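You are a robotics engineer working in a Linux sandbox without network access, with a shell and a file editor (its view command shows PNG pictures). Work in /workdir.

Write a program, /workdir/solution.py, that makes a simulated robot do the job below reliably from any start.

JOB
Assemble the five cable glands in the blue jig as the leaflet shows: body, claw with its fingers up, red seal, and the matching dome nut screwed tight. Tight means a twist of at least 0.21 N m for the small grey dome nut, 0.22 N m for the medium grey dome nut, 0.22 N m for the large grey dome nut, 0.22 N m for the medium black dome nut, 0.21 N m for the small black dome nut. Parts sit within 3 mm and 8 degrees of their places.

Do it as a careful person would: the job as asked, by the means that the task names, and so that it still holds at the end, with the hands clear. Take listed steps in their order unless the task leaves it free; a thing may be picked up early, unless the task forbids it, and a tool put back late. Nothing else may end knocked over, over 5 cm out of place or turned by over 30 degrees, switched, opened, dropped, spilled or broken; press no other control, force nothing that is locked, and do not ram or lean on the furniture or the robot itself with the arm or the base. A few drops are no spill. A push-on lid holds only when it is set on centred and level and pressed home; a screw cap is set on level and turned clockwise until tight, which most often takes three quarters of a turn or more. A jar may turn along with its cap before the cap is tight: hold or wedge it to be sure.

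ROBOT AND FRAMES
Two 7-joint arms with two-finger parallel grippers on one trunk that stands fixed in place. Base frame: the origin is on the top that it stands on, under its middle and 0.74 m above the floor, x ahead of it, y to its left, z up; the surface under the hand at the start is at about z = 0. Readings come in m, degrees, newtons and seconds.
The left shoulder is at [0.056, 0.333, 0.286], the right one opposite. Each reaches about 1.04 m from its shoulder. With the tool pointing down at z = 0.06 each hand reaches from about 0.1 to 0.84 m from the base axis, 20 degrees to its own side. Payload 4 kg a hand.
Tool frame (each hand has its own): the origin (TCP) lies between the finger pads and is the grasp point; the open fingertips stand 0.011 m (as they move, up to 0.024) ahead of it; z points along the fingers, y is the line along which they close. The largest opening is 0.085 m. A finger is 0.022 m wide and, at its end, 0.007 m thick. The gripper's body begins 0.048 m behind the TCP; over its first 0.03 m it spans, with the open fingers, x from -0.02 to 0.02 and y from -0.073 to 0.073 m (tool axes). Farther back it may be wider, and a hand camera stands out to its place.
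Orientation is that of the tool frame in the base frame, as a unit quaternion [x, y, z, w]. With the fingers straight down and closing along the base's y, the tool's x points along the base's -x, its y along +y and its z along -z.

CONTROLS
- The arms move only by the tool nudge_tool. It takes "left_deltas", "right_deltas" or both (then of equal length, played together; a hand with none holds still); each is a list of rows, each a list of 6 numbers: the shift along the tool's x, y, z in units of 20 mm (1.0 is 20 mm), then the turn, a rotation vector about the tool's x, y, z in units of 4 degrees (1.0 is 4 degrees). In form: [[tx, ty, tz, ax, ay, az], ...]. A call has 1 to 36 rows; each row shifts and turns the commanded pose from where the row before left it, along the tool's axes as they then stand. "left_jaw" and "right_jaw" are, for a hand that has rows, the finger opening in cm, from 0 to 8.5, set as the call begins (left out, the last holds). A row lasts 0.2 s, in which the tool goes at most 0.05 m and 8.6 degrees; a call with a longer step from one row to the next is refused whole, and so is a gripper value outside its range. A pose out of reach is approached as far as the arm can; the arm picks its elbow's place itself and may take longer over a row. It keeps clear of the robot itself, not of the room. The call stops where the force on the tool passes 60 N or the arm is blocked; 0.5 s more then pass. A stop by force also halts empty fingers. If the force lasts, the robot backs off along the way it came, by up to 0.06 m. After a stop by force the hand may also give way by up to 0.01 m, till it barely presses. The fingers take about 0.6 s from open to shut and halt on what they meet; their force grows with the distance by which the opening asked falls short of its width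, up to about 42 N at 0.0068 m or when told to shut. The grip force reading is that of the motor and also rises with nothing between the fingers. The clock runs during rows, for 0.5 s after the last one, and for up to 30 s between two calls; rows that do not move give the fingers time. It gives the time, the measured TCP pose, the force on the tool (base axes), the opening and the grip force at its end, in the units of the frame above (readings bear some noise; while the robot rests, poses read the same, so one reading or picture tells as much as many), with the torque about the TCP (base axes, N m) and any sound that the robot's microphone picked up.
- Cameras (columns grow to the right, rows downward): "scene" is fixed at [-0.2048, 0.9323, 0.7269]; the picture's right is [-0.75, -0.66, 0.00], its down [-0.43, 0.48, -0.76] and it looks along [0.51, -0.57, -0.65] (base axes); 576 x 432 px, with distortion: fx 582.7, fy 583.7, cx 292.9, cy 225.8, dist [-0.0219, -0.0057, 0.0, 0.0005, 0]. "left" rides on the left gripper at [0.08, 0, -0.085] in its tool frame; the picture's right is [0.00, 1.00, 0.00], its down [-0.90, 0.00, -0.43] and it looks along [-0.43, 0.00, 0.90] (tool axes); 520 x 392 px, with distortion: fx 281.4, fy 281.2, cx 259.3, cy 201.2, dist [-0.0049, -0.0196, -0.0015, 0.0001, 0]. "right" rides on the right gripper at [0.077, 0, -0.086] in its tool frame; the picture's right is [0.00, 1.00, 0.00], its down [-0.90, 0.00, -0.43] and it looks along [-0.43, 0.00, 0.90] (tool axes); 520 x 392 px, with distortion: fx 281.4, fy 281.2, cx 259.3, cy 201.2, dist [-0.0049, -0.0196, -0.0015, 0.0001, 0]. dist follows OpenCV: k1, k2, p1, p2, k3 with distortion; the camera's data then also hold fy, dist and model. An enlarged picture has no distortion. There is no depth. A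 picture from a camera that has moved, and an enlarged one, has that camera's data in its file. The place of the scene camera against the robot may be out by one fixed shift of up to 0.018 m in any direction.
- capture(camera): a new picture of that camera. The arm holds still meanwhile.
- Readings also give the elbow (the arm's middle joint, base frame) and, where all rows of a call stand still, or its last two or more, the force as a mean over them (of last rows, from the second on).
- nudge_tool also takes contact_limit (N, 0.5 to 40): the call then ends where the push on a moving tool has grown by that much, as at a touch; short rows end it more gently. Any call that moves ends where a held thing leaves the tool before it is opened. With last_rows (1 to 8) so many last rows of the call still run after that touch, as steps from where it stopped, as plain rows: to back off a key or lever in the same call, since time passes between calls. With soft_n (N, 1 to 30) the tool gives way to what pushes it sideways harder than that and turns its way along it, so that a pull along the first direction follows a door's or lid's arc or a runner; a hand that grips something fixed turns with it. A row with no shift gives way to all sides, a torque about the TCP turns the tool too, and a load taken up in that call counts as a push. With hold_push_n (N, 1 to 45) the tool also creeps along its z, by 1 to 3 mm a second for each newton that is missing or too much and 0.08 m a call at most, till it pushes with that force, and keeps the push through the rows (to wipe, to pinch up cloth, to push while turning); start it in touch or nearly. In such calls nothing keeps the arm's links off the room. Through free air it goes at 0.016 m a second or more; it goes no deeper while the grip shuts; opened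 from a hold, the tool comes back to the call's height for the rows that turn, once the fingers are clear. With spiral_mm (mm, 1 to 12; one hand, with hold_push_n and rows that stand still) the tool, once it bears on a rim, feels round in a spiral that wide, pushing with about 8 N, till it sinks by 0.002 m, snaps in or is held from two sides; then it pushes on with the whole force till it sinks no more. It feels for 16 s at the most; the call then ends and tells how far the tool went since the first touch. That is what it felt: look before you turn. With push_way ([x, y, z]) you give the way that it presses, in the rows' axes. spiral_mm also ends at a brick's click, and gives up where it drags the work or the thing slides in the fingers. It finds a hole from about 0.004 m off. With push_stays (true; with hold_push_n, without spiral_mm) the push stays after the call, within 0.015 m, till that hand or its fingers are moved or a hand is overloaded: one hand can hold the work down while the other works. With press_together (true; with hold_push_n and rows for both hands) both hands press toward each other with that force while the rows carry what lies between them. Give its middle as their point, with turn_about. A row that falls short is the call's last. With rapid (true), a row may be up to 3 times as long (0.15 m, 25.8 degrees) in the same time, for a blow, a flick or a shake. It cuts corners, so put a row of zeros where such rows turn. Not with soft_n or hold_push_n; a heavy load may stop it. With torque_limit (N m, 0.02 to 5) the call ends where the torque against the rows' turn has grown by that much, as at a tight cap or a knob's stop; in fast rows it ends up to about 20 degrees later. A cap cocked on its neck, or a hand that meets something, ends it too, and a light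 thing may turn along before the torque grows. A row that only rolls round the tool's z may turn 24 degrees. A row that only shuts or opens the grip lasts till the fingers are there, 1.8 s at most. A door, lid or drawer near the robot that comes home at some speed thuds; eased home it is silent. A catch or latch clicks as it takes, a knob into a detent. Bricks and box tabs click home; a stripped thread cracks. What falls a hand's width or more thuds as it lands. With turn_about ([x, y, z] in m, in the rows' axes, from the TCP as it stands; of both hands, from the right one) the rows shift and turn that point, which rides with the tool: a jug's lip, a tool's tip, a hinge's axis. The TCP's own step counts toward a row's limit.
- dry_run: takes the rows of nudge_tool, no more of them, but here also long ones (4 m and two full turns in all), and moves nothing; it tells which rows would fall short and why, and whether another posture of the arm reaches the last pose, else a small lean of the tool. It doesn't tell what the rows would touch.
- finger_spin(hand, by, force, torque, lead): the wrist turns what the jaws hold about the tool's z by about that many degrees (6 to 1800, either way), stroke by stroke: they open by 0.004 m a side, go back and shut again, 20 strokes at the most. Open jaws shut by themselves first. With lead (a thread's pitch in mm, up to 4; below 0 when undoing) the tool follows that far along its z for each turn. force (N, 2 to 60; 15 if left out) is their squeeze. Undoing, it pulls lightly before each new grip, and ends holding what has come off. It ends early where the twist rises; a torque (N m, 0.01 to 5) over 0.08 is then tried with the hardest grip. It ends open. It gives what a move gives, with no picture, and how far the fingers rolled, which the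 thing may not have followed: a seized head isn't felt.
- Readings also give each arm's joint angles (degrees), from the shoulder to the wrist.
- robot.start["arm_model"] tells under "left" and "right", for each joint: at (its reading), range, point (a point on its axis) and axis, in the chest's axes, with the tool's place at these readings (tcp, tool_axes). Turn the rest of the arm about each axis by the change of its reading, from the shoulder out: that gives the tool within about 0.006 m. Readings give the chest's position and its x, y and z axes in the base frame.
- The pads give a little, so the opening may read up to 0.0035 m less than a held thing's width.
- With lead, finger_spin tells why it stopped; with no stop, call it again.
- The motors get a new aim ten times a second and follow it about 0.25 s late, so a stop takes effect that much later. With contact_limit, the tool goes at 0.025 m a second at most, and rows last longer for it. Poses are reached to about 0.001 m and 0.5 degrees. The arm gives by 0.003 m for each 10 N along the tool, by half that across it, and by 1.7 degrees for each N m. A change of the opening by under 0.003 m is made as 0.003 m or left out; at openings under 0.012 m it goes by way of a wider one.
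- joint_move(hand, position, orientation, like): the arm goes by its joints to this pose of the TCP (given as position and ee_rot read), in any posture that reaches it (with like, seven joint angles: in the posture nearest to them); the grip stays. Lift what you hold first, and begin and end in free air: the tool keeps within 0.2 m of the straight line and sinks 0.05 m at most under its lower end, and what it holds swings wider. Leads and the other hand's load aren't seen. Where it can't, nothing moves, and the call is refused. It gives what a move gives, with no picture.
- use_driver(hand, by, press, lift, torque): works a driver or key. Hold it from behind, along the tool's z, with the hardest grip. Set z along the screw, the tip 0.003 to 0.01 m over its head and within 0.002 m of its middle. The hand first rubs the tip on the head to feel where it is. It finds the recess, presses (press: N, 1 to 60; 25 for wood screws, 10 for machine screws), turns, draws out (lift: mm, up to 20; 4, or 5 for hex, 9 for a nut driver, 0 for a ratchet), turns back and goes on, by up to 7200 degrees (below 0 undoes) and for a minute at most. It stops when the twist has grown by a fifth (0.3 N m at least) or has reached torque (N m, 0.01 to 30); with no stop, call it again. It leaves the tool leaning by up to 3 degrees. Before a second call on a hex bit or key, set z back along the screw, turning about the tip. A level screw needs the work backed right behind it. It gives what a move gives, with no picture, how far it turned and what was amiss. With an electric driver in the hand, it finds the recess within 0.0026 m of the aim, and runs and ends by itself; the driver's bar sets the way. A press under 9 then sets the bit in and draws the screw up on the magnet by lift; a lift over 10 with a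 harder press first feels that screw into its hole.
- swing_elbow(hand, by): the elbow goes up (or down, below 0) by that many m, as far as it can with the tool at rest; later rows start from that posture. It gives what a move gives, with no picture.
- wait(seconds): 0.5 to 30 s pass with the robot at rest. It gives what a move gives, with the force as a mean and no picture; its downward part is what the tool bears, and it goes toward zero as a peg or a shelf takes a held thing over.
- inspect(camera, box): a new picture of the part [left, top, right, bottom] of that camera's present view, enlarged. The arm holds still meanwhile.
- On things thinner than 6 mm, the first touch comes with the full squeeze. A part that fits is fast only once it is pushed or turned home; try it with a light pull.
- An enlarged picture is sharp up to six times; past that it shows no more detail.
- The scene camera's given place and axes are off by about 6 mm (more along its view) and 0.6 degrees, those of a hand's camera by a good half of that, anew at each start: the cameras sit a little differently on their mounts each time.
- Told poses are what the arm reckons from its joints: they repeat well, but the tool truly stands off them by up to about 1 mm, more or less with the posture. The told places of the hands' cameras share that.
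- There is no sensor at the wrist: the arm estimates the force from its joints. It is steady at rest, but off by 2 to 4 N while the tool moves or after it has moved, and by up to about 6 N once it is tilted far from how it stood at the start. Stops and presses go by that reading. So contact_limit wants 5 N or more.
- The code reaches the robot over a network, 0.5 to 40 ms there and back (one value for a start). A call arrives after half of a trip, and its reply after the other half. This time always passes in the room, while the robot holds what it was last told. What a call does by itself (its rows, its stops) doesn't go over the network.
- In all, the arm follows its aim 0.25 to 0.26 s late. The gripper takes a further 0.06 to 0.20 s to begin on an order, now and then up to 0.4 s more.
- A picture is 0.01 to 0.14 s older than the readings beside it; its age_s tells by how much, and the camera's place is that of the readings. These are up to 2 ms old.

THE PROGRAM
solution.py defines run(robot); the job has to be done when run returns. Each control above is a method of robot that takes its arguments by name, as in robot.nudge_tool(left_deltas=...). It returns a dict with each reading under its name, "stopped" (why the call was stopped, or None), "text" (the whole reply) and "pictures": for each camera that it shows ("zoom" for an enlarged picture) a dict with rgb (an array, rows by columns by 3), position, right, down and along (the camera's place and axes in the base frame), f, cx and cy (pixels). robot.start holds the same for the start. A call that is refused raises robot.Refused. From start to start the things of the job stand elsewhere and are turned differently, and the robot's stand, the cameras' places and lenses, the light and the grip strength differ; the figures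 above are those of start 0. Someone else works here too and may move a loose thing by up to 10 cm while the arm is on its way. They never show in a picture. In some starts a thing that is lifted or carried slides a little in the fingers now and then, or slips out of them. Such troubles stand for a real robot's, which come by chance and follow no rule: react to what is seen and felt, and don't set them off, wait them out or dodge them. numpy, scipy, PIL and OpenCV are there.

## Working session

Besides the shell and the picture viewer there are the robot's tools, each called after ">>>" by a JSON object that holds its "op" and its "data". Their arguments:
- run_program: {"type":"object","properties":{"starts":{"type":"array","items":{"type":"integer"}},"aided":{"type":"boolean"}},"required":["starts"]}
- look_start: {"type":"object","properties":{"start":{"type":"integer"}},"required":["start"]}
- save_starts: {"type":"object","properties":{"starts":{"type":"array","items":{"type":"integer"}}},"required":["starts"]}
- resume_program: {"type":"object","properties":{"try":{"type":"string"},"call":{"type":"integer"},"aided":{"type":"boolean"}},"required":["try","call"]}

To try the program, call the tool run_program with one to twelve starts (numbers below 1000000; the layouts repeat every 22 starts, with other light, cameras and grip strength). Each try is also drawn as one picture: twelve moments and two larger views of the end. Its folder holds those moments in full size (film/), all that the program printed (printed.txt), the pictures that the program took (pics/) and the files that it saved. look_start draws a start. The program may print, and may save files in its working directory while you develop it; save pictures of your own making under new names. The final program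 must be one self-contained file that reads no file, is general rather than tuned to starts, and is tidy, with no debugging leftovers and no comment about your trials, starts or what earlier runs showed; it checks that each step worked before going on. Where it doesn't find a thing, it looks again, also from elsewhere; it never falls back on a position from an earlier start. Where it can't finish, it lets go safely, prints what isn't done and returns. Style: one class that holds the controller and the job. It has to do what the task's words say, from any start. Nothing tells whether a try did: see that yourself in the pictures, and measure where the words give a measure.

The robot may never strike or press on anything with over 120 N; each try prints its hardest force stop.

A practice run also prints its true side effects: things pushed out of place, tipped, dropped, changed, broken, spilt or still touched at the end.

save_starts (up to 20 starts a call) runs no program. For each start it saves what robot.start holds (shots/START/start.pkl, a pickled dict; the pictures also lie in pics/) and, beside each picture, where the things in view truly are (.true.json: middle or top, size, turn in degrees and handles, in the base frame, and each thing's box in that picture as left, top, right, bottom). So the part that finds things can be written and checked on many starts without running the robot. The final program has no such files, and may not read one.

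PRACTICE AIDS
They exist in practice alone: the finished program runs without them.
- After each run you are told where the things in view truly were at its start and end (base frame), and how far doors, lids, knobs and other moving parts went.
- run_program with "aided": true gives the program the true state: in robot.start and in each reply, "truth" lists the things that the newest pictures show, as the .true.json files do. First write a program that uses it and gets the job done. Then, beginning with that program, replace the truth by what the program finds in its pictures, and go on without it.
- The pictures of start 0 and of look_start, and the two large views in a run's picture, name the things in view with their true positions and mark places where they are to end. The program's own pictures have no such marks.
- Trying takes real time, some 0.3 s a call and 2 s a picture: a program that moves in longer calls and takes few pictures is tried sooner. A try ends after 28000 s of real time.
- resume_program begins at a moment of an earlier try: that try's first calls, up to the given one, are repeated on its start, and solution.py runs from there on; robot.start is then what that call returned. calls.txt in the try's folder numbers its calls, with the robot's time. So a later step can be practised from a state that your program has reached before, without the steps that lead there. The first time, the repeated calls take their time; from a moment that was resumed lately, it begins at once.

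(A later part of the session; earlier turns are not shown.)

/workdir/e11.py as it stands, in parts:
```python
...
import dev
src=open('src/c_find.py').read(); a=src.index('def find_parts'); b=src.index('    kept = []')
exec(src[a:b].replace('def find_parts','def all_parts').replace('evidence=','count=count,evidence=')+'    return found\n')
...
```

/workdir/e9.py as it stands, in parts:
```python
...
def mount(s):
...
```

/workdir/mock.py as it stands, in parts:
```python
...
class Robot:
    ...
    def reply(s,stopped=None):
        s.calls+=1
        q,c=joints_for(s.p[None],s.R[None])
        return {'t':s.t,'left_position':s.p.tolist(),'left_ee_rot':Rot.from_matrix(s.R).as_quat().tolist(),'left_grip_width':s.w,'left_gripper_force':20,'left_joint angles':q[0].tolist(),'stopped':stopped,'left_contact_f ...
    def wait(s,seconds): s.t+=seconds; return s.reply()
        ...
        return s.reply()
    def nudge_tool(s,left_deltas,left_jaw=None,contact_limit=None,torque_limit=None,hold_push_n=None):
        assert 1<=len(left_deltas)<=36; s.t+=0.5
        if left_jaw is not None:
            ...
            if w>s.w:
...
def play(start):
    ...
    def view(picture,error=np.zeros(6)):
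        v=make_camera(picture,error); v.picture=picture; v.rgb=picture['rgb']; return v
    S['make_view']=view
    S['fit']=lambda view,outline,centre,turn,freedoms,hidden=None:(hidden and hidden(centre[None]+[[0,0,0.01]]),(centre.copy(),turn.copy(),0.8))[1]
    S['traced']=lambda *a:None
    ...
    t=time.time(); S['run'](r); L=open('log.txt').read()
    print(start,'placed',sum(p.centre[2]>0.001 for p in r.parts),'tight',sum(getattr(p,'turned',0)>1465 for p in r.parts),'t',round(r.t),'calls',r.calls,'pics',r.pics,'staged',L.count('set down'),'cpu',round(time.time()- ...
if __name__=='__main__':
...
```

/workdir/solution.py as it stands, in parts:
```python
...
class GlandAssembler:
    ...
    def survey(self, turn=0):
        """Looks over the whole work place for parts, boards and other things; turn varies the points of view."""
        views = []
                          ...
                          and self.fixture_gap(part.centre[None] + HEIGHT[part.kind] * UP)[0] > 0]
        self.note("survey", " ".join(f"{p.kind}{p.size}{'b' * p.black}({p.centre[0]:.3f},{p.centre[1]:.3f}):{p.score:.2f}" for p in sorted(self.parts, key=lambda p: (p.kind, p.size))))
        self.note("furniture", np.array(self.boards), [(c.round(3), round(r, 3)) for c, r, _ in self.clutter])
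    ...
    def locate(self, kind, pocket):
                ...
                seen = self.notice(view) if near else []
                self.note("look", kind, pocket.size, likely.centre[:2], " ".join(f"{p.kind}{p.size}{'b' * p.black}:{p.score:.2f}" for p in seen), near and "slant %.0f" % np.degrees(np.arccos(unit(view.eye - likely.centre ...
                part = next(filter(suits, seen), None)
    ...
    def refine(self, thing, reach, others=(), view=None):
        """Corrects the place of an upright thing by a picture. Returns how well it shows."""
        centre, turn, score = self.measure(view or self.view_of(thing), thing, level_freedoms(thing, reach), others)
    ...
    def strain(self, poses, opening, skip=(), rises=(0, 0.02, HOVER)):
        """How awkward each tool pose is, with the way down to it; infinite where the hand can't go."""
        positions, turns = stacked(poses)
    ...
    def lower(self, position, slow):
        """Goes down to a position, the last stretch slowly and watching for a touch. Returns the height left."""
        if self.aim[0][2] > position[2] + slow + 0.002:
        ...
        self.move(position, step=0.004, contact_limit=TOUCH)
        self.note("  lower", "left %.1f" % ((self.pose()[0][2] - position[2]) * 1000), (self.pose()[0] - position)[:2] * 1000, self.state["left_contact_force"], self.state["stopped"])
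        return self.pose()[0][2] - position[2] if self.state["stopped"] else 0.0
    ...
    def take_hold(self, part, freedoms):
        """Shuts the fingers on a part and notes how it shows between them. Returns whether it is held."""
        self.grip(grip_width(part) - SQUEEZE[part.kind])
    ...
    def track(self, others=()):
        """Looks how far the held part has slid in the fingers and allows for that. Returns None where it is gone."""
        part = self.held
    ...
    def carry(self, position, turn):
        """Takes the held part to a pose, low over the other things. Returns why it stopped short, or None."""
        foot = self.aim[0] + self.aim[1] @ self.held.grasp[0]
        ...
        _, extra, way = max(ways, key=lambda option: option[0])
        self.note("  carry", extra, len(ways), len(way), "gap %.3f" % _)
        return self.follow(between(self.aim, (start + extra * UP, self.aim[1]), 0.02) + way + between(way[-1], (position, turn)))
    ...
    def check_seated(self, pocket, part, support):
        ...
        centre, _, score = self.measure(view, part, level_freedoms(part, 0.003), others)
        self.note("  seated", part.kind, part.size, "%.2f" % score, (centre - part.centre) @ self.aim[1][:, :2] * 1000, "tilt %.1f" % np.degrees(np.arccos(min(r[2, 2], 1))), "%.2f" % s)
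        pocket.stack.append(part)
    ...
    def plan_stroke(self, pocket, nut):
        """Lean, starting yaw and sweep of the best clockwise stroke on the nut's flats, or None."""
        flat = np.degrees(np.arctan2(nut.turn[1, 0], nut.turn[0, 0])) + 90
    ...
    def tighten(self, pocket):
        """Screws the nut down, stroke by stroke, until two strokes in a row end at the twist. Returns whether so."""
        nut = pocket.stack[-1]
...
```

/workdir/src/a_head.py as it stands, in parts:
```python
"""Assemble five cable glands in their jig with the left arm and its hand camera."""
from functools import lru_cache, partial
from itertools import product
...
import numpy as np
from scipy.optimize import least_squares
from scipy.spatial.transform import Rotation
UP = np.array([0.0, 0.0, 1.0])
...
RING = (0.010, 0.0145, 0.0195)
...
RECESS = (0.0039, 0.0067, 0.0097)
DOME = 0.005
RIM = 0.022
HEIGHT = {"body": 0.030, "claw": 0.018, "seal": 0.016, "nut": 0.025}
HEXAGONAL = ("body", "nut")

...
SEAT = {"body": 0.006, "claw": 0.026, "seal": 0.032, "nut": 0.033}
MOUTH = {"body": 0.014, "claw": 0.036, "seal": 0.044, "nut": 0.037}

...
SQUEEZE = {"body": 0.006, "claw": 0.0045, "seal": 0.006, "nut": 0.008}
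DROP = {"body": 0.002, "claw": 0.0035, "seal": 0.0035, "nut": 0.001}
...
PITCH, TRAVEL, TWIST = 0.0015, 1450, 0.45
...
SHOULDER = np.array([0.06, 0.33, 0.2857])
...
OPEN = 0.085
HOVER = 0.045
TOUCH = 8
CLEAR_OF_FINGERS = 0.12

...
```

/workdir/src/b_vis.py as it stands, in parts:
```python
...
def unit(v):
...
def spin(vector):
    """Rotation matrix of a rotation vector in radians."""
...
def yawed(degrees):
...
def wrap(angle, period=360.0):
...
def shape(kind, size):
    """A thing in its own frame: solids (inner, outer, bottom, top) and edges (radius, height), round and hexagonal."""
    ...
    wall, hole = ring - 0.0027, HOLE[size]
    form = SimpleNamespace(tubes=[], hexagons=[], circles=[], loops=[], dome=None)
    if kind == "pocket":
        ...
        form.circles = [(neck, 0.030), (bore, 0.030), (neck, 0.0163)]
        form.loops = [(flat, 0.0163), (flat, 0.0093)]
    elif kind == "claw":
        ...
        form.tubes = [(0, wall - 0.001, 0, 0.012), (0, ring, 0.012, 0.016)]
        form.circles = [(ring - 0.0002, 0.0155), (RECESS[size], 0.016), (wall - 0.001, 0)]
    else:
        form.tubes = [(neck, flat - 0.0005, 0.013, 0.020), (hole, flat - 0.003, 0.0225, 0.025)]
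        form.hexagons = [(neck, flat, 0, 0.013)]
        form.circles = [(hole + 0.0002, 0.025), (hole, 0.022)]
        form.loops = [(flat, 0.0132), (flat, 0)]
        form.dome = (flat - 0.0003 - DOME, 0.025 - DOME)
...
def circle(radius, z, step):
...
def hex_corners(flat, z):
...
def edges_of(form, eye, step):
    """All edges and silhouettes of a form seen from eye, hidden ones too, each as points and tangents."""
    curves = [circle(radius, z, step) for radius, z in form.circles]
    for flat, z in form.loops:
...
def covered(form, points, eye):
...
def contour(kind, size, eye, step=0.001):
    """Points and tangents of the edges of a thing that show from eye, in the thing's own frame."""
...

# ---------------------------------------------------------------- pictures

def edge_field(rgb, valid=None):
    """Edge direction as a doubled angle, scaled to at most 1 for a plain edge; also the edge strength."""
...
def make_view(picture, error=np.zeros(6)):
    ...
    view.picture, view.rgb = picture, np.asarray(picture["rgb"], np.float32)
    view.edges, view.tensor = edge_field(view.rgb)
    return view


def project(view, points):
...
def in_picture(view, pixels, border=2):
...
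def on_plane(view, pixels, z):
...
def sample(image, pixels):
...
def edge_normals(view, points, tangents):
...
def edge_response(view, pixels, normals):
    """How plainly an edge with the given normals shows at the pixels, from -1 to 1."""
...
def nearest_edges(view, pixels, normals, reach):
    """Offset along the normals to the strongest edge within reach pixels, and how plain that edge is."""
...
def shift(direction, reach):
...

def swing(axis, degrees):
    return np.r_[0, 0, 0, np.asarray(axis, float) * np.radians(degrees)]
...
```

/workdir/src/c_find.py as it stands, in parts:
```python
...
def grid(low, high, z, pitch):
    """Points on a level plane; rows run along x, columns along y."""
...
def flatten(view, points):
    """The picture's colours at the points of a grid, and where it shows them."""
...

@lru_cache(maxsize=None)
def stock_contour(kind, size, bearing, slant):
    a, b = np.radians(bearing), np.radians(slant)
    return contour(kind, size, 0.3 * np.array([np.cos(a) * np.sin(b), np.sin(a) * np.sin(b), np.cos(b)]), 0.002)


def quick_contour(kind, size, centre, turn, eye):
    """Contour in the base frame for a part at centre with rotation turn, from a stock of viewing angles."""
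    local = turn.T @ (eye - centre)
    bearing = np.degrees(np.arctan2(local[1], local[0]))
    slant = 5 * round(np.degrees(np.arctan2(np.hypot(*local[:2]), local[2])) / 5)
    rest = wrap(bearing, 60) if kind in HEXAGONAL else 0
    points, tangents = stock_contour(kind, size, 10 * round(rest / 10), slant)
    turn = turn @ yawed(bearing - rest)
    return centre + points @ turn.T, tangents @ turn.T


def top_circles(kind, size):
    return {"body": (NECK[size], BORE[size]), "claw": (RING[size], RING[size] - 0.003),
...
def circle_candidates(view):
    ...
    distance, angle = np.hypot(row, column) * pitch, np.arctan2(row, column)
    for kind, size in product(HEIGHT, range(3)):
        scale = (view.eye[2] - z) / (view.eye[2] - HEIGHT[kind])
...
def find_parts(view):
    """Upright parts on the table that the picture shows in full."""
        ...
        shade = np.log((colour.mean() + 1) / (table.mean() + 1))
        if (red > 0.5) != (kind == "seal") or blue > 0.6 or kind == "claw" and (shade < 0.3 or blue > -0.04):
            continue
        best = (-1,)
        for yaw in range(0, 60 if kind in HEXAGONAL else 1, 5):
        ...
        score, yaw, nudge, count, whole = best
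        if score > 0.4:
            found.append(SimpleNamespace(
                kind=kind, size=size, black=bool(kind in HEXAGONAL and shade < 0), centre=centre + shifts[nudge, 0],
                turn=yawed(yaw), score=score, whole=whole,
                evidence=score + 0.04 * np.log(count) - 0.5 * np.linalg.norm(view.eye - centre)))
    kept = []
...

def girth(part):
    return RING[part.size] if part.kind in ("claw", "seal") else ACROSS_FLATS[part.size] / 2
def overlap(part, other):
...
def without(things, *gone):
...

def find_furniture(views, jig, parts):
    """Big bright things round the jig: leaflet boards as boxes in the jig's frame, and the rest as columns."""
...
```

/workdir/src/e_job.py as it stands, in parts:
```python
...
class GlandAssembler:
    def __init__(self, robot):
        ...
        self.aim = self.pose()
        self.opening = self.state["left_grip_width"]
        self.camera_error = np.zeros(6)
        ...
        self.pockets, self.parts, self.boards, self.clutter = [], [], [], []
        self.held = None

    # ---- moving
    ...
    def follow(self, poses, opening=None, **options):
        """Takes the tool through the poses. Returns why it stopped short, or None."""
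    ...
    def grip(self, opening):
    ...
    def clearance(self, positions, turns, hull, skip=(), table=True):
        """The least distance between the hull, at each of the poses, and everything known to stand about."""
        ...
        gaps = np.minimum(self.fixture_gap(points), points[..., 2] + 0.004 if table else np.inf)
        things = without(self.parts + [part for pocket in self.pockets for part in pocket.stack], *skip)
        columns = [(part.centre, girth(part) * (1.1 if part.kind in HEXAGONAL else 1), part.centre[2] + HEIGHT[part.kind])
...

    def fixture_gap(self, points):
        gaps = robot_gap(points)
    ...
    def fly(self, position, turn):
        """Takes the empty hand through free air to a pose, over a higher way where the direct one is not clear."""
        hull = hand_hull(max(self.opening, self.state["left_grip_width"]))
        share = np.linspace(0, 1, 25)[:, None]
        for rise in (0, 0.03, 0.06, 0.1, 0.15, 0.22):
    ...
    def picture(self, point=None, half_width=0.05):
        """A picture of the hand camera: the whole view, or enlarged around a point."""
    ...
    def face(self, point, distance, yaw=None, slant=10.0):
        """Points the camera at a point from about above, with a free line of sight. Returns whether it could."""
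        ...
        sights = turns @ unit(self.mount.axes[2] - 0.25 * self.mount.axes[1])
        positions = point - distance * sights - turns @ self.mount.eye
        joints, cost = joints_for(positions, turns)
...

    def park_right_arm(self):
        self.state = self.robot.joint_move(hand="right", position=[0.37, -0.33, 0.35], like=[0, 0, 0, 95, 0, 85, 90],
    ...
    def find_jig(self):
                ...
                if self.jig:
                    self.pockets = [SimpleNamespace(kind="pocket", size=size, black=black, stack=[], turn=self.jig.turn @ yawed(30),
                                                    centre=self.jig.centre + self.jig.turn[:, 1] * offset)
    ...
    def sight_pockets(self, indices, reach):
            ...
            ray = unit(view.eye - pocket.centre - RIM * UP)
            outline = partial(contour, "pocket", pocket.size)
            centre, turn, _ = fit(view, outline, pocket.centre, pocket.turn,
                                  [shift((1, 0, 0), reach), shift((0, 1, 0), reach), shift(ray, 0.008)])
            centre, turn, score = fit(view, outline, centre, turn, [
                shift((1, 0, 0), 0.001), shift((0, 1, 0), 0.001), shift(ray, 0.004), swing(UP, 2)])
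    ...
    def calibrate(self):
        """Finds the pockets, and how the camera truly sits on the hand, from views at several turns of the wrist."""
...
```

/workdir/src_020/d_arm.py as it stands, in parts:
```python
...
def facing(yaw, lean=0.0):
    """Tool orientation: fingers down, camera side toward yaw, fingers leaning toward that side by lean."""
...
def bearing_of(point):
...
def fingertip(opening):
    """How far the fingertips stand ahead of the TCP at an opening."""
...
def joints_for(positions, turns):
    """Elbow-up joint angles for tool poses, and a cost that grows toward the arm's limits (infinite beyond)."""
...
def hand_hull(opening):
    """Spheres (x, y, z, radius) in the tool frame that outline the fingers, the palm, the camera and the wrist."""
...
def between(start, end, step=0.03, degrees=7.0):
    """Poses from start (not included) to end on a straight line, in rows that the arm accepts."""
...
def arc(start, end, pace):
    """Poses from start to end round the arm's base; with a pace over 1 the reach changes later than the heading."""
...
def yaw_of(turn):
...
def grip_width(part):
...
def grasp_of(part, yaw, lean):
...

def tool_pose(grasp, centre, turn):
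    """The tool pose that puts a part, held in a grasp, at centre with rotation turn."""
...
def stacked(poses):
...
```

```bash
cd /workdir && cp -r src src_021 && python3 - <<'E'
def sub(f,a,b,n=1):
    s=open(f).read(); assert s.count(a)>=1,(f,a); open(f,'w').write(s.replace(a,b,n))
def cut(f,a,b,new):
    s=open(f).read(); i=s.index(a); j=s.index(b,i) if b else len(s); open(f,'w').write(s[:i]+new+s[j:])
A,B,C,D,E='src/a_head.py','src/b_vis.py','src/c_find.py','src/d_arm.py','src/e_job.py'
sub(A,'from scipy.optimize','from scipy.fft import fft2, ifft2\nfrom scipy.optimize')
sub(A,'DOME = 0.005','CLAW_FINGERS = (11, 17, 23)\nDOME = 0.005')
sub(A,'HEXAGONAL = ','KINDS = ("body", "claw", "seal", "nut")\nHEXAGONAL = ')
sub(A,'MOUTH = {"body": 0.014, "claw": 0.036, "seal": 0.044, "nut": 0.037}','MOUTH = {"body": 0.0115, "claw": 0.035, "seal": 0.042, "nut": 0.0375}')
sub(B,'circles=[], loops=[], dome=None)','circles=[], underside=[], loops=[], dome=None)')
sub(B,'        form.loops = [(flat, 0.0163), (flat, 0.0093)]','        form.underside = [(neck, 0), (wall, 0), (neck, 0.0093)]\n        form.loops = [(flat, 0.0163), (flat, 0.0093)]')
sub(B,'(wall - 0.001, 0)]\n','(wall - 0.001, 0)]\n        form.underside = [(ring - 0.0002, 0.0123)]\n')
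sub(B,'        form.loops = [(flat, 0.0132), (flat, 0)]','        form.underside = [(neck + 0.0003, 0)]\n        form.loops = [(flat, 0.0132), (flat, 0)]')
sub(B,'for radius, z in form.circles]','for radius, z in form.circles + form.underside * bool(unit(eye)[2] < 0.4)]')
sub(B,'''# ---------------------------------------------------------------- pictures''','''@lru_cache(maxsize=None)
def skin(kind, size):
    """Points on the outside of a part, in its own frame."""
    form = shape(kind, size)
    rings = [circle(outer, z, outer / 3.9)[0] for _, outer, low, high in form.tubes for z in np.linspace(low, high, 5)]
    rings += [hex_corners(outer, z) for _, outer, low, high in form.hexagons for z in np.linspace(low, high, 5)]
    return np.vstack(rings)


def middle_of(part):
    return part.centre + HEIGHT[part.kind] / 2 * part.turn[:, 2]


def tilt_of(turn):
    return np.degrees(np.arccos(np.clip(turn[2, 2], -1, 1)))


# ---------------------------------------------------------------- pictures''')
sub(B,'    view.edges, view.tensor = edge_field(view.rgb)\n','    view.edges, view.tensor = edge_field(view.rgb)\n    view.hidden = lambda points: np.zeros(len(points), bool)\n')
cut(B,'def swing(',None,'''def swing(axis, degrees, about=(0, 0, 0)):
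    turn = np.asarray(axis, float) * np.radians(degrees)
    return np.r_[np.cross(about, turn), turn]


def level_freedoms(thing, reach, degrees=6):
    return [shift((1, 0, 0), reach), shift((0, 1, 0), reach)] + [swing(thing.turn[:, 2], degrees)] * (thing.kind in HEXAGONAL)


def outline_of(thing, step=0.001):
    return partial(contour, thing.kind, thing.size, step=step)


def shown_edges(view, outline, centre, turn):
    """The edges of a model that a view shows: points (from the centre) and tangents, their pixels and normals."""
    points, tangents = (array @ turn.T for array in outline(turn.T @ (view.eye - centre)))
    pixels, normals = edge_normals(view, centre + points, tangents)
    shown = in_picture(view, pixels) & ~view.hidden(centre + points)
    return points[shown], tangents[shown], pixels[shown], normals[shown]


def summed_response(view, pixels, normals, offsets, spacing):
    """The edge response summed over the pixels, for each row of offsets along their normals."""
    reach = int(np.abs(offsets).max()) + 2
    along = normals[:, None] * np.arange(-reach, reach + 1)[:, None]
    profile = cv2.GaussianBlur(edge_response(view, pixels[:, None] + along, normals[:, None]),
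                               (int(spacing) * 2 + 3, 1), 0.35 * spacing + 0.3)
    return profile[np.arange(len(pixels)), np.rint(offsets).astype(int) + reach].sum(1)


def fit(views, outline, centre, turn, freedoms):
    """Moves a model within the freedoms (shifts and swings about its centre) until its edges lie on the pictures'.

    outline(eye) gives the model's edges in its own frame. Up to four freedoms are searched from end to end,
    more are only followed downhill. Returns the centre, the rotation and the mean edge response.
    """
    freedoms = np.array(freedoms)
    count = {1: 41, 2: 21, 3: 13, 4: 9}.get(len(freedoms), 0)
    trials = np.array(list(product(np.linspace(-1, 1, count), repeat=len(freedoms))), np.float32)
    scale, polishes = 1.0, 3 if count else 6
    while True:
        seen = []
        for view in views:
            points, _, pixels, normals = shown_edges(view, outline, centre, turn)
            if len(points) < 20:
                return centre, turn, 0.0
            moved = centre + points + 1e-2 * (freedoms[:, None, :3] + np.cross(freedoms[:, None, 3:], points))
            seen.append((view, pixels, normals, ((project(view, moved) - pixels) * normals).sum(-1) * 1e2))
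        if not polishes:
            return centre, turn, float(np.mean([edge_response(*edges[:3]).mean() for edges in seen]))
        slopes = np.hstack([edges[3] for edges in seen])
        spacing = np.sqrt((slopes ** 2).mean(1)).max() * scale * 2 / (count - 1)
        if spacing > 0.5:
            response = sum(summed_response(*edges, trials @ (slope * scale).astype(np.float32), spacing) for *edges, slope in seen)
            step = scale * trials[response.argmax()]
            scale *= 2.6 / (count - 1)
        else:
            offset, weight = np.hstack([nearest_edges(*edges[:3], max(3.0, polishes)) for edges in seen])
            weighted = slopes * weight / (1 + (offset / max(polishes - 2, 1)) ** 2)
            step = np.linalg.solve(weighted @ slopes.T + 10 * np.eye(len(slopes)), weighted @ offset)
            polishes -= 1
        move = step @ freedoms
        centre, turn = centre + move[:3], spin(move[3:]) @ turn


def traced(view, outline, centre, turn):
    """A model's edges, in its own frame, moved onto the plain edges that a picture shows near them."""
    points, tangents, pixels, normals = shown_edges(view, outline, centre, turn)
    offset, plain = nearest_edges(view, pixels, normals, 5.0)
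    depth = (centre + points - view.eye) @ view.axes[2]
    points = points + (normals * (offset * depth)[:, None] / view.focus) @ view.axes[:2]
    return points[plain > 0.5] @ turn, tangents[plain > 0.5] @ turn


def finger_gaps(view, size, centre, turn, rings):
    """How plainly a claw's row of gaps shows along rings (radius, height) on it."""
    total, count = 0.0, 0
    for radius, height in rings:
        points = circle(radius, height, radius / 25)[0]
        pixels = project(view, centre + points @ turn.T)
        shown = ~covered(shape("claw", size), points, turn.T @ (view.eye - centre)) & in_picture(view, pixels)
        shown &= ~view.hidden(centre + points @ turn.T)
        shade = np.log(sample(view.rgb, pixels).mean(1) + 8)[shown]
        wave = np.exp(1j * CLAW_FINGERS[size] * np.arctan2(points[shown, 1], points[shown, 0]))
        total, count = total + 2 * abs((shade - shade.sum() / max(len(shade), 1)) @ wave), count + len(shade)
    return total / max(count, 40)
''')
sub(C,'kind == "claw" and (shade < 0.3 or blue > -0.04):\n            continue\n','kind == "claw" and shade < 0.3:\n            continue\n')
sub(C,'''        if score > 0.4:
            found.append(SimpleNamespace(
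                kind=kind, size=size, black=bool(kind in HEXAGONAL and shade < 0), centre=centre + shifts[nudge, 0],''','''        centre = centre + shifts[nudge, 0]
        gaps = kind == "claw" and finger_gaps(view, size, centre, np.eye(3), [(RING[size] - 0.0015, HEIGHT[kind])]) > 0.08
        if score > 0.4 and gaps == (kind == "claw"):
            found.append(SimpleNamespace(
                kind=kind, size=size, black=bool(kind in HEXAGONAL and shade < 0), centre=centre,''')
sub(C,'evidence=score + 0.04 * np.log(count)','evidence=score + 0.1 * gaps + 0.04 * np.log(count)')
sub(C,'product(HEIGHT, range(3))','product(KINDS, range(3))')
sub(C,'def girth(part):','''def attitudes(kind, size):
    """Yields rotations of a part in all attitudes, each with its edges (from its middle) as seen from above."""
    for slant in range(0, 181, 15):
        count = max(1, round(20 * np.sin(np.radians(slant))))
        for bearing in range(0, 60 if kind in HEXAGONAL else 1, 20 if count > 1 else 10):
            points, tangents = stock_contour(kind, size, bearing, slant)
            for heading in np.arange(count) * 360 / count:
                turn = yawed(heading) @ spin([0, -np.radians(slant), 0]) @ yawed(-bearing)
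                yield turn, (points - HEIGHT[kind] / 2 * UP) @ turn.T, tangents @ turn.T


def likely_poses(view, part, point, cells, pitch):
    """Foot points and rotations, best first, at which a part may lie with its middle about as high as a point near it.

    The picture is laid out so that a part keeps its shape all over it, and matched with the part in every attitude.
    """
    height = view.eye[2] - point[2]
    offset = (point - view.eye)[:2]
    middle = unit(offset) * height * np.arcsinh(np.linalg.norm(offset) / height)
    chart = grid(middle - cells * pitch / 2, middle + (cells - 0.5) * pitch / 2, 0, pitch)
    points = view.eye - height * UP + unit(chart) * height * np.sinh(np.linalg.norm(chart, axis=-1, keepdims=True) / height)
    rgb, valid = flatten(view, points)
    field = edge_field(rgb, valid)[0] * (valid * sample(view.unexplained, project(view, points)))[..., None]
    field = cv2.GaussianBlur(field.astype(np.float32), (0, 0), 0.0008 / pitch)
    spectrum, matches = fft2(field[..., 0] + 1j * field[..., 1]), []
    for turn, edges, tangents in attitudes(part.kind, part.size):
        places = np.rint(edges[:, :2] / (1 - edges[:, 2:] / height) / pitch).astype(int) % cells
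        kernel = np.zeros((cells, cells), np.complex64)
        np.add.at(kernel, tuple(places.T), (unit(tangents[:, :2]) @ [1, -1j]) ** 2 / len(edges))
        score = ifft2(spectrum * fft2(kernel).conj()).real
        spot = points[np.unravel_index(score.argmax(), score.shape)]
        turn = spin(np.cross(UP, unit(view.eye - spot))) @ turn
        matches.append((score.max(), spot - HEIGHT[part.kind] / 2 * turn[:, 2], turn))
    return [match[1:] for match in sorted(matches, key=lambda match: -match[0])]


def distinct(poses, part, count):
    """The first poses of a part that differ from one another in place or attitude."""
    kept = []
    for pose in poses:
        if len(kept) < count and not any(np.linalg.norm(pose[0] - other[0]) < HEIGHT[part.kind]
                                         and pose[1][:, 2] @ other[1][:, 2] > 0.93 for other in kept):
            kept.append(pose)
    return kept


def fit_freely(views, part, centre, turn, eye):
    """Fits a part in all its freedoms, from a pose that is about right as seen from eye."""
    outline, half = outline_of(part, 0.0015), HEIGHT[part.kind] / 2
    ray = unit(eye - centre - half * turn[:, 2])
    across = unit(np.cross(ray, [1, 0, 0]))
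    sides = across, np.cross(ray, across)
    if len(views) > 1:
        centre, turn, _ = fit(views, outline, centre, turn, [shift(ray, 0.03)])
    centre, turn, _ = fit(views, outline, centre, turn, [shift(side, 0.002) for side in sides] + [swing(ray, 12, half * turn[:, 2])])
    roll = [swing(turn[:, 2], 20)] * (part.kind in HEXAGONAL)
    centre, turn, _ = fit(views, outline, centre, turn, [swing(axis, 12, half * turn[:, 2]) for axis in turn.T[:2]] + roll)
    return fit(views, outline, centre, turn, [shift(axis, 0.001) for axis in np.eye(3)]
               + [swing(axis, 4, half * turn[:, 2]) for axis in turn.T[:2 + len(roll)]])


def flipped(part, centre, turn):
    return centre + HEIGHT[part.kind] * turn[:, 2], turn * [1, -1, -1]


def girth(part):''')
sub(D,'def tool_pose(','''def loose_grasp(part, yaw, lean, height, depth):
    """Grasp and gripped width for a part in any attitude, with the fingertips depth beyond a point of its axis."""
    axes = facing(yaw, lean).T @ part.turn
    points = (skin(part.kind, part.size) - height * UP) @ axes.T
    covered_width = 2 * np.abs(points[(abs(points[:, 0]) < 0.011) & (points[:, 2] < depth), 1]).max(initial=0)
    width = min(covered_width, 2 * girth(part))
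    return ((fingertip(width) - depth) * UP - height * axes[:, 2], axes), width


def upright_lean(grasp):
    """The lean of the tool at which a part, held in a grasp, is upright."""
    return np.degrees(np.arctan2(grasp[1][0, 2], -grasp[1][2, 2]))


def tool_pose(''')
sub(E,'        self.held = None\n','        self.held, self.strays = None, []\n')
sub(E,'''        """Takes the empty hand through free air to a pose, over a higher way where the direct one is not clear."""
        hull = hand_hull(max(self.opening, self.state["left_grip_width"]))
''','''        """Takes the hand through free air to a pose, over a higher way where the direct one is not clear."""
        hull = self.hull()
''')
sub(E,'    def fixture_gap(','''    def hull(self):
        """The outline of the hand as it is, with the part that it holds."""
        hull = hand_hull(max(self.opening, self.state["left_grip_width"]))
        if self.held is None:
            return hull
        points = self.held.grasp[0] + skin(self.held.kind, self.held.size)[::4] @ self.held.grasp[1].T
        return np.vstack([hull, np.c_[points, np.zeros(len(points))]])

    def things(self):
        return self.parts + self.pockets + [part for pocket in self.pockets for part in pocket.stack]

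    def fixture_gap(''')
sub(E,'things = without(self.parts + [part for pocket in self.pockets for part in pocket.stack], *skip)','things = without(self.things(), *self.pockets, *skip)')
cut(E,'        positions = point - distance * sights','    def park_right_arm','''        for span in distance * np.array([1, 1.4, 1.9]):
            positions = point - span * sights - turns @ self.mount.eye
            joints, cost = joints_for(positions, turns)
            cost += (np.degrees(np.arccos(-sights[:, 2])) - slant) ** 2 / 200
            cost += np.abs(joints - self.state["left_joint angles"]).max(1) / 100
            cost += abs(joints[:, 6]) / 200 if yaw is None else abs(wrap(yaws - yaw)) / 15
            cost[self.clearance(positions, turns, hand_hull(OPEN)) < 0.025] = np.inf
            rays = point - sights[:, None] * np.linspace(0.04, span, 12)[:, None]
            cost += 100 * np.maximum(0.03 - self.fixture_gap(rays).min(1), 0)
            for i in np.argsort(cost)[:4]:
                with suppress(self.robot.Refused):
                    if np.isfinite(cost[i]) and not self.fly(positions[i], turns[i]):
                        return True
        return False

''')
sub(A,'from functools','from contextlib import suppress\nfrom functools')
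sub(E,'stack=[], turn=','stack=[], tight=False,\n                                                    in_doubt=False, tries=0, turn=')
sub(E,'''            outline = partial(contour, "pocket", pocket.size)
            centre, turn, _ = fit(view, outline,''','''            centre, turn, _ = fit([view], outline_of(pocket),''')
sub(E,'fit(view, outline, centre, turn, [','fit([view], outline_of(pocket), centre, turn, [')
E
cat > src/f_job.py <<'E'
    # ---- finding the loose parts

    def notice(self, view):
        """Enters the upright loose parts that a picture shows among the known parts, and returns them."""
        found = []
        for part in find_parts(view):
            top = part.centre + HEIGHT[part.kind] * UP
            sight = top + unit(view.eye - top) * np.linspace(0, 0.25, 26)[:, None]
            over_jig = (abs((sight[:4] - self.jig.centre) @ self.jig.turn) < [0.03, 0.2, 1]).all(1).any()
            if over_jig or self.fixture_gap(sight).min() < 0 or self.in_clutter(part):
                continue
            rivals = [other for other in self.parts if overlap(part, other)]
            if all(part.evidence > other.evidence - 0.03 for other in rivals):
                self.parts = without(self.parts, *rivals) + [part]
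                found.append(part)
        return found

    def in_clutter(self, part):
        return any(np.linalg.norm(part.centre[:2] - centre) < radius - 0.02 for centre, radius, _ in self.clutter)

    def lookouts(self, turn=0):
        """Points round the jig whose surroundings together cover the work place; turn varies them."""
        points = []
        for row, ys in zip((0.19, 0, -0.21), ((0.21, -0.02, -0.26), (-0.26, -0.02, 0.21), (0.21, -0.02, -0.26))):
            for y in ys:
                point = self.jig.centre + self.jig.turn @ (np.array([row, y, 0]) + 0.05 * np.sign(turn) * yawed(turn)[0])
                outward = (point - SHOULDER) * [1, 1, 0]
                points.append(point + unit(outward) * max(0.12 - np.linalg.norm(outward), 0))
        return points

    def survey(self, turn=0):
        """Looks over the whole work place for parts, boards and other things; turn varies the points of view."""
        views = []
        for point in self.lookouts(turn):
            if self.face(point, 0.4, yaw=bearing_of(point) + wrap(turn, 180)):
                self.notice(self.picture(point, 0.19))
                if not turn:
                    views.append(self.picture())
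        if views:
            self.boards, self.clutter = find_furniture(views, self.jig, self.parts)
            self.parts = [part for part in self.parts if not self.in_clutter(part)
                          and self.fixture_gap(part.centre[None] + HEIGHT[part.kind] * UP)[0] > 0]
        self.note("survey", " ".join(f"{p.kind}{p.size}{'b' * p.black}({p.centre[0]:.3f},{p.centre[1]:.3f}):{p.score:.2f}" for p in sorted(self.parts, key=lambda p: (p.kind, p.size))))
        self.note("furniture", np.array(self.boards), [(c.round(3), round(r, 3)) for c, r, _ in self.clutter])

    def search_around(self, point):
        for turn in (-50, 50):
            if self.face(point * [1, 1, 0], 0.36, yaw=bearing_of(point) + turn):
                self.notice(self.picture(point * [1, 1, 0], 0.18))

    def locate(self, wanted):
        """An upright loose part like the wanted one, freshly seen from close by, or None."""
        def suits(part):
            return (part.kind, part.size, part.black) == (wanted.kind, wanted.size, wanted.black)

        for turn in (None, 70, 200):
            if turn:
                self.survey(turn)
            for _ in range(6):
                likely = max(filter(suits, self.parts), key=lambda part: part.score, default=None)
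                if likely is None:
                    break
                near = self.face(likely.centre + 0.01 * UP, 0.21, slant=5)
                self.parts, wanted.centre = without(self.parts, likely), likely.centre
                view = self.picture(likely.centre, 0.1) if near else None
                seen = self.notice(view) if near else []
                self.note("look", wanted.kind, wanted.size, likely.centre[:2], " ".join(f"{p.kind}{p.size}{'b' * p.black}:{p.score:.2f}" for p in seen), near and "slant %.0f" % np.degrees(np.arccos(unit(view.eye - likely.centre)[2])))
                part = next(filter(suits, seen), None)
                if part is None:
                    self.search_around(likely.centre)
                elif np.linalg.norm(part.centre - likely.centre) < 0.02 and self.refine(part, view, 0.002) > 0.45:
                    return part
        return None

    def screened(self, view, things):
        """The view, with a test of which points the fingers or the things hide in it."""
        position, turn = self.pose()
        width = self.state["left_grip_width"]

        def hidden(points):
            local, eye = (points - position) @ turn, (view.eye - position) @ turn
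            rays = local[:, None] + (eye - local)[:, None] * np.linspace(0.01, 0.8, 40)[:, None]
            gone = ((abs(rays[..., 0]) < 0.012) & (abs(rays[..., 1]) > width / 2 + 0.0005)
                    & (rays[..., 2] < fingertip(width) + 0.001) & (rays[..., 2] > -0.1)).any(1)
            for thing in things:
                if len(points) and np.linalg.norm(points[0] - thing.centre) < 0.1:
                    gone |= covered(shape(thing.kind, thing.size), (points - thing.centre) @ thing.turn,
                                    (view.eye - thing.centre) @ thing.turn)
            return gone

        view.hidden = hidden
        return view

    def view_of(self, thing, others=()):
        """An enlarged picture of a thing that the others may partly hide."""
        view = self.picture(thing.centre + 0.015 * thing.turn[:, 2], 1.35 * (girth(thing) + 0.016))
        return self.screened(view, without(others, thing))

    def refine(self, thing, view, reach):
        """Corrects the place of an upright thing by a picture. Returns how well it shows."""
        centre, turn, score = fit([view], outline_of(thing), thing.centre, thing.turn, level_freedoms(thing, reach))
        self.note("  refine", thing.kind, "%.2f" % score, (centre - thing.centre)[:2] * 1000)
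        if score > 0.45:
            thing.centre, thing.turn = centre, turn
        return score

    def unexplained_view(self, point, half_width):
        """An enlarged picture in which the edges of all that is known to stand about are blanked."""
        view = self.screened(self.picture(point, half_width), self.things())
        height, width = view.rgb.shape[:2]
        known = np.zeros((height, width), np.uint8)
        for thing in self.things():
            points = thing.centre + contour(thing.kind, thing.size, thing.turn.T @ (view.eye - thing.centre))[0] @ thing.turn.T
            radius = round(0.001 * view.focus[0] / np.linalg.norm(view.eye - thing.centre))
            for pixel in np.rint(project(view, points)).clip(-99, 999).astype(int).tolist():
                cv2.circle(known, pixel, radius, 1, -1)
        table = on_plane(view, np.dstack(np.mgrid[:height:4, :width:4][::-1]).reshape(-1, 2), 0.015)
        sights = table[:, None] + unit(view.eye - table)[:, None] * np.linspace(0, 0.25, 8)[:, None]
        blocked = (self.fixture_gap(sights).min(1) < 0).reshape(-1, len(range(0, width, 4)))
        view.unexplained = np.float32(1) - (known | cv2.resize(blocked.astype(np.uint8), (width, height)))
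        view.edges = view.edges * view.unexplained[..., None]
        return view

    def examine(self, part, point):
        """Looks round a point for a part in any attitude, and enters its pose. Returns whether it is there."""
        if not self.face(point * [1, 1, 0], 0.34):
            return False
        wide = self.unexplained_view(point * [1, 1, 0], 0.17)
        poses = []
        for height in (0.014, 0.045):
            poses += distinct(likely_poses(wide, part, point * [1, 1, 0] + height * UP, 256, 0.00125), part, 8)
        poses = sorted((fit_freely([wide], part, *pose, wide.eye) for pose in poses), key=lambda pose: -pose[2])
        self.note("examine", part.kind, part.size, point, [(p[0].round(3).tolist(), round(tilt_of(p[1])), round(p[2], 2)) for p in poses[:3]])
        self.dump(part, wide)
        for _ in range(3):
            if not poses or poses[0][2] < 0.35:
                break
            here = [pose for pose in poses if np.linalg.norm((pose[0] - poses[0][0])[:2]) < 0.04]
            poses = without(poses, *here)
            if self.pin_down(part, wide, here):
                return True
        return False

    def pin_down(self, part, wide, poses):
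        """Settles a part's pose by two close pictures, from poses that a wide one suggests. Returns whether it shows."""
        views = [wide]
        for slant, turn in ((8, 0), (30, 120)):
            point = poses[0][0] + HEIGHT[part.kind] / 2 * poses[0][1][:, 2]
            point = wide.eye + (point - wide.eye) * (wide.eye[2] - np.clip(point[2], 0.008, 0.06)) / (wide.eye - point)[2]
            if not self.face(point, 0.2, yaw=yaw_of(self.aim[1]) + turn if turn else None, slant=slant):
                return False
            view = self.unexplained_view(point, 0.07)
            views.append(view)
            seeds = [(*pose[:2], views[-2].eye) for pose in distinct(poses, part, 3)]
            seeds += [(*pose, view.eye) for pose in distinct(likely_poses(view, part, point, 128, 0.0008), part, 5)]
            poses = sorted((fit_freely(views, part, *seed) for seed in seeds), key=lambda pose: -pose[2])
            self.note("  close", [(p[0].round(3).tolist(), round(tilt_of(p[1])), round(p[2], 2)) for p in distinct(poses, part, 3)])
            self.dump(part, view)
        centre, turn, score = max(poses[0], fit_freely(views, part, *flipped(part, *poses[0][:2]), view.eye), key=lambda pose: pose[2])
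        if part.kind == "claw":
            rings = (RING[part.size] - 0.0015, HEIGHT["claw"]), (RING[part.size], HEIGHT["claw"] - 0.003)
            centre, turn = max((centre, turn), flipped(part, centre, turn),
                               key=lambda pose: sum(finger_gaps(view, part.size, *pose, rings) for view in views))
        self.note("  pinned", centre, "tilt %.0f" % tilt_of(turn), "%.2f" % score, "low %.1f" % (1000 * (centre + skin(part.kind, part.size) @ turn.T)[:, 2].min()))
        if score > 0.45:
            part.centre, part.turn, part.score, part.evidence = centre, turn, score, 0.0
        return score > 0.45

    # ---- planning grasps

    def strain(self, poses, opening, skip=(), rises=(0, 0.02, HOVER)):
        """How awkward each tool pose is, with the way down to it; infinite where the hand can't go."""
        positions, turns = stacked(poses)
        cost = joints_for(positions, turns)[1]
        hull = hand_hull(opening)
        for rise in rises:
            free = np.isfinite(cost)
            if free.any():
                gap = self.clearance(positions[free] + rise * UP, turns[free], hull, skip)
                cost[free] += np.where(gap > 0.0015, np.maximum(1 - gap / 0.008, 0) ** 2 * 2, np.inf)
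        return cost + abs(joints_for(positions, turns)[0][:, 6]) / 300

    def plan_seat(self, part, grasp, pocket):
        """Cost and rotation of the best way to put a part, held in a grasp, in its place in a pocket."""
        turns = [pocket.turn @ yawed(angle) for angle in range(0, 360, 60 if part.kind == "body" else 15)]
        foot = pocket.centre + (SEAT[part.kind] + DROP[part.kind]) * UP
        cost = self.strain([tool_pose(grasp, foot, turn) for turn in turns], grip_width(part) + 0.01, [part] + pocket.stack)
        return cost.min(), turns[int(cost.argmin())]

    def plan_grasp(self, part, pocket=None):
        """The best way to take an upright part, and whether that also serves to fit it in the pocket; or None."""
        flat = np.degrees(np.arctan2(part.turn[1, 0], part.turn[0, 0])) + 90
        yaws = flat + np.arange(0, 360, 60 if part.kind == "nut" else 10)
        width, options = grip_width(part), []
        for lean in (0, 12, -12, 20, -20, 30, -30, 38, -38, 45, -45):
            if options and min(option.cost for option in options) < (lean / 20) ** 2:
                break
            grasps = [grasp_of(part, yaw, lean) for yaw in yaws]
            poses = [tool_pose(grasp, part.centre, part.turn) for grasp in grasps]
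            for gap, penalty in ((0.014, 0), (0.01, 0.4), (0.006, 1.5)):
                cost = self.strain(poses, width + gap, [part]) + penalty + (lean / 20) ** 2
                for i in np.argsort(cost)[:3]:
                    if np.isfinite(cost[i]):
                        onward = self.plan_seat(part, grasps[i], pocket)[0] if pocket and abs(lean) <= 20 else np.inf
                        options.append(SimpleNamespace(cost=cost[i] + min(onward, 8), grasp=grasps[i], width=width,
                                                       opening=width + gap, direct=onward < 8))
        best = min(options, key=lambda option: option.cost, default=None)
        self.note("  plan", best and ("%.2f" % best.cost, round(best.opening - width, 3), best.direct, round(upright_lean(best.grasp))))
        return best

    def plan_rescue(self, part):
        """The best way to take a part in any attitude so that it can be turned toward upright, or None."""
        axis = part.turn[:, 2]
        yaws = np.degrees(np.arctan2(axis[1], axis[0])) + np.array([0, 180])
        if abs(axis[2]) > 0.85:
            flat = np.degrees(np.arctan2(part.turn[1, 0], part.turn[0, 0])) + 90
            yaws = flat + np.arange(0, 360, 60 if part.kind in HEXAGONAL else 20)
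        options = []
        for height, depth in product((0.0135, 0.005, 0.024), (0.006, 0.003, 0.001)):
            for yaw, lean in product(yaws, range(-60, 61, 10) if height < HEIGHT[part.kind] - 0.002 else ()):
                grasp, width = loose_grasp(part, yaw, lean, height, depth)
                pose = tool_pose(grasp, part.centre, part.turn)
                remaining = abs(upright_lean(grasp)) - 90 * (axis[2] < -0.7)
                cost = (max(remaining - 60, 0) / 5 + (lean / 40) ** 2 + 5 * abs(grasp[1][1, 2])
                        + 400 * (0.006 - depth) + (height != 0.0135))
                if width > 0.008 and (pose[0] + hand_hull(width)[:, :3] @ pose[1].T)[:, 2].min() > 0.0015:
                    options.append(SimpleNamespace(cost=cost, grasp=grasp, width=width, pose=pose))
        best = None
        for gap, penalty in ((0.014, 0), (0.007, 1.5)) if options else ():
            opening = 2 * girth(part) * (1.155 if part.kind in HEXAGONAL and abs(axis[2]) <= 0.85 else 1) + gap
            cost = self.strain([option.pose for option in options], opening) + [option.cost + penalty for option in options]
            if cost.min() < (best.cost if best else np.inf):
                option = options[int(cost.argmin())]
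                best = SimpleNamespace(cost=cost.min(), grasp=option.grasp, width=option.width, opening=opening)
        self.note("  rescue", best and ("%.2f" % best.cost, round(best.width, 4), round(best.opening, 3), round(upright_lean(best.grasp)), best.grasp[0].round(3).tolist()))
        return best

    def plan_rest(self, part):
        """Tool pose that puts the held part on a free spot of the table: upright if it can be, else on its side."""
        xs, ys = np.meshgrid(np.arange(-0.22, 0.2, 0.03), np.arange(-0.3, 0.25, 0.03))
        spots = self.jig.centre + np.c_[xs.ravel(), ys.ravel(), 0 * xs.ravel()] @ self.jig.turn.T
        room = self.clearance(spots + 0.004 * UP, np.tile(np.eye(3), (len(spots), 1, 1)), np.zeros((1, 4)), table=False)
        reach = np.linalg.norm((spots - SHOULDER)[:, :2], axis=1)
        effort = 3 * np.linalg.norm(spots - self.aim[0], axis=1) + 60 * np.maximum(0.06 - room, 0) + 20 * np.maximum(0.28 - reach, 0)
        choice = [i for i in np.argsort(effort)[:40] if room[i] > girth(part) + 0.008]
        points = part.grasp[0] + skin(part.kind, part.size) @ part.grasp[1].T
        middle = part.grasp[0] + HEIGHT[part.kind] / 2 * part.grasp[1][:, 2]
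        for tilt in (0, 8, -8, 15, -15, 90, -90, 78, -78, 102, -102, 180, 165, -165):
            lean = wrap(upright_lean(part.grasp) + tilt)
            if abs(lean) > 75 or not choice:
                continue
            down = -facing(0, lean)[2]
            height = max((points @ down).max(), (hand_hull(part.width)[:, :3] @ down).max() + 0.002)
            turns = [facing(yaw, lean) for yaw in range(0, 360, 20)]
            poses = [(spots[i] - turn @ middle * [1, 1, 0] + height * UP, turn) for i in choice for turn in turns]
            cost = self.strain(poses, part.width + 0.01) + np.repeat(effort[choice], len(turns))
            if np.isfinite(cost.min()):
                self.note("  set down", poses[int(cost.argmin())][0], "tilt", tilt, "lean %.0f" % lean, "%.1f" % cost.min())
                return poses[int(cost.argmin())]
        return None

    # ---- picking and placing

    def lower(self, position, slow):
        """Goes down to a position, the last stretch slowly and watching for a touch. Returns the height left."""
        if self.aim[0][2] > position[2] + slow + 0.002:
            if self.move(position + slow * UP):
                return self.aim[0][2] - position[2]
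        self.move(position, step=0.004, contact_limit=TOUCH)
        self.note("  lower", "left %.1f" % ((self.pose()[0][2] - position[2]) * 1000), (self.pose()[0] - position)[:2] * 1000, self.state["left_contact_force"], self.state["stopped"])
        return self.pose()[0][2] - position[2] if self.state["stopped"] else 0.0

    def rise(self, height=HOVER):
        return self.move(self.aim[0] + height * UP, step=0.02)

    def pick(self, part, plan):
        """Grips a part if it is still where it was seen. Returns whether it is held."""
        position, turn = tool_pose(plan.grasp, part.centre, part.turn)
        if self.fly(position + HOVER * UP, turn):
            return False
        self.grip(plan.opening)
        if any(part is other for other in self.parts):
            view = self.view_of(part, self.things())
            centre, _, score = fit([view], outline_of(part), part.centre, part.turn, level_freedoms(part, 0.005))
            self.note("  hover", "%.2f" % score, (centre - part.centre) @ turn[:, :2] * 1000)
            if score < 0.4 or np.linalg.norm(centre - part.centre) > 0.0022 + 0.003 * np.hypot(*turn[:2, 2]):
                self.mislay(part)
                return False
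        if self.lower(position, HOVER) < 0.002 and self.take_hold(part, plan.width):
            return True
        self.grip(plan.opening)
        self.rise()
        self.mislay(part)
        return False

    def take_hold(self, part, width):
        """Shuts the fingers on a part and notes how it shows between them. Returns whether it is held."""
        self.grip(width - SQUEEZE[part.kind])
        position, turn = self.pose()
        askew = np.cross(part.turn[:, 2], turn[:, 1]) * -(part.turn[:, 2] @ turn[:, 1])
        middle = middle_of(part) - turn[:, 1] * ((middle_of(part) - position) @ turn[:, 1])
        part.turn = spin(askew) @ part.turn
        part.centre = middle - HEIGHT[part.kind] / 2 * part.turn[:, 2]
        view = self.view_of(part, self.things())
        freedoms = level_freedoms(part, 0.003, 6 if tilt_of(part.turn) < 5 else 30)
        centre, rotation, score = fit([view], outline_of(part), part.centre, part.turn, freedoms)
        self.note("  grip", "%.1f" % ((self.state["left_grip_width"] - width) * 1000), self.state["left_gripper_force"], "%.2f" % score, (centre - part.centre) @ turn[:, :2] * 1000)
        loose = any(part is stray for stray in self.strays)
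        if not -0.0035 < self.state["left_grip_width"] - width < (0.01 if loose else 0.0025) or score < (0.15 if loose else 0.3):
            return False
        part.trace = traced(view, outline_of(part, 0.0005), centre, rotation)
        part.look = turn.T @ (centre - position), turn.T @ rotation
        part.grasp = part.look[0] + turn.T @ (part.centre - centre) * [1, 0, 1], part.look[1]
        part.width, part.slid = max(width, self.state["left_grip_width"]), 0.0
        self.parts, self.held = without(self.parts, part), part
        return True

    def track(self, others=()):
        """Looks how far the held part has slid in the fingers and allows for that. Returns None where it is gone."""
        part = self.held
        position, turn = self.pose()
        part.centre, part.turn = position + turn @ part.look[0], turn @ part.look[1]
        if self.state["left_grip_width"] < self.opening + 0.0008:
            return None
        view = self.view_of(part, others)
        pitch = swing(turn[:, 1], 25, position + turn[:, 2] * (fingertip(part.width) - 0.004) - part.centre)
        across, along = shift(turn[:, 0], 0.006), shift(turn[:, 2], 0.007)
        nearby = np.array([across, along, pitch] + [swing(part.turn[:, 2], 20)] * (part.kind == "body")) * 0.08
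        best = fit([view], lambda eye: part.trace, part.centre, part.turn, nearby)
        for sweep in ([along], [along, pitch], [across, along, pitch]):
            if best[2] < 0.7:
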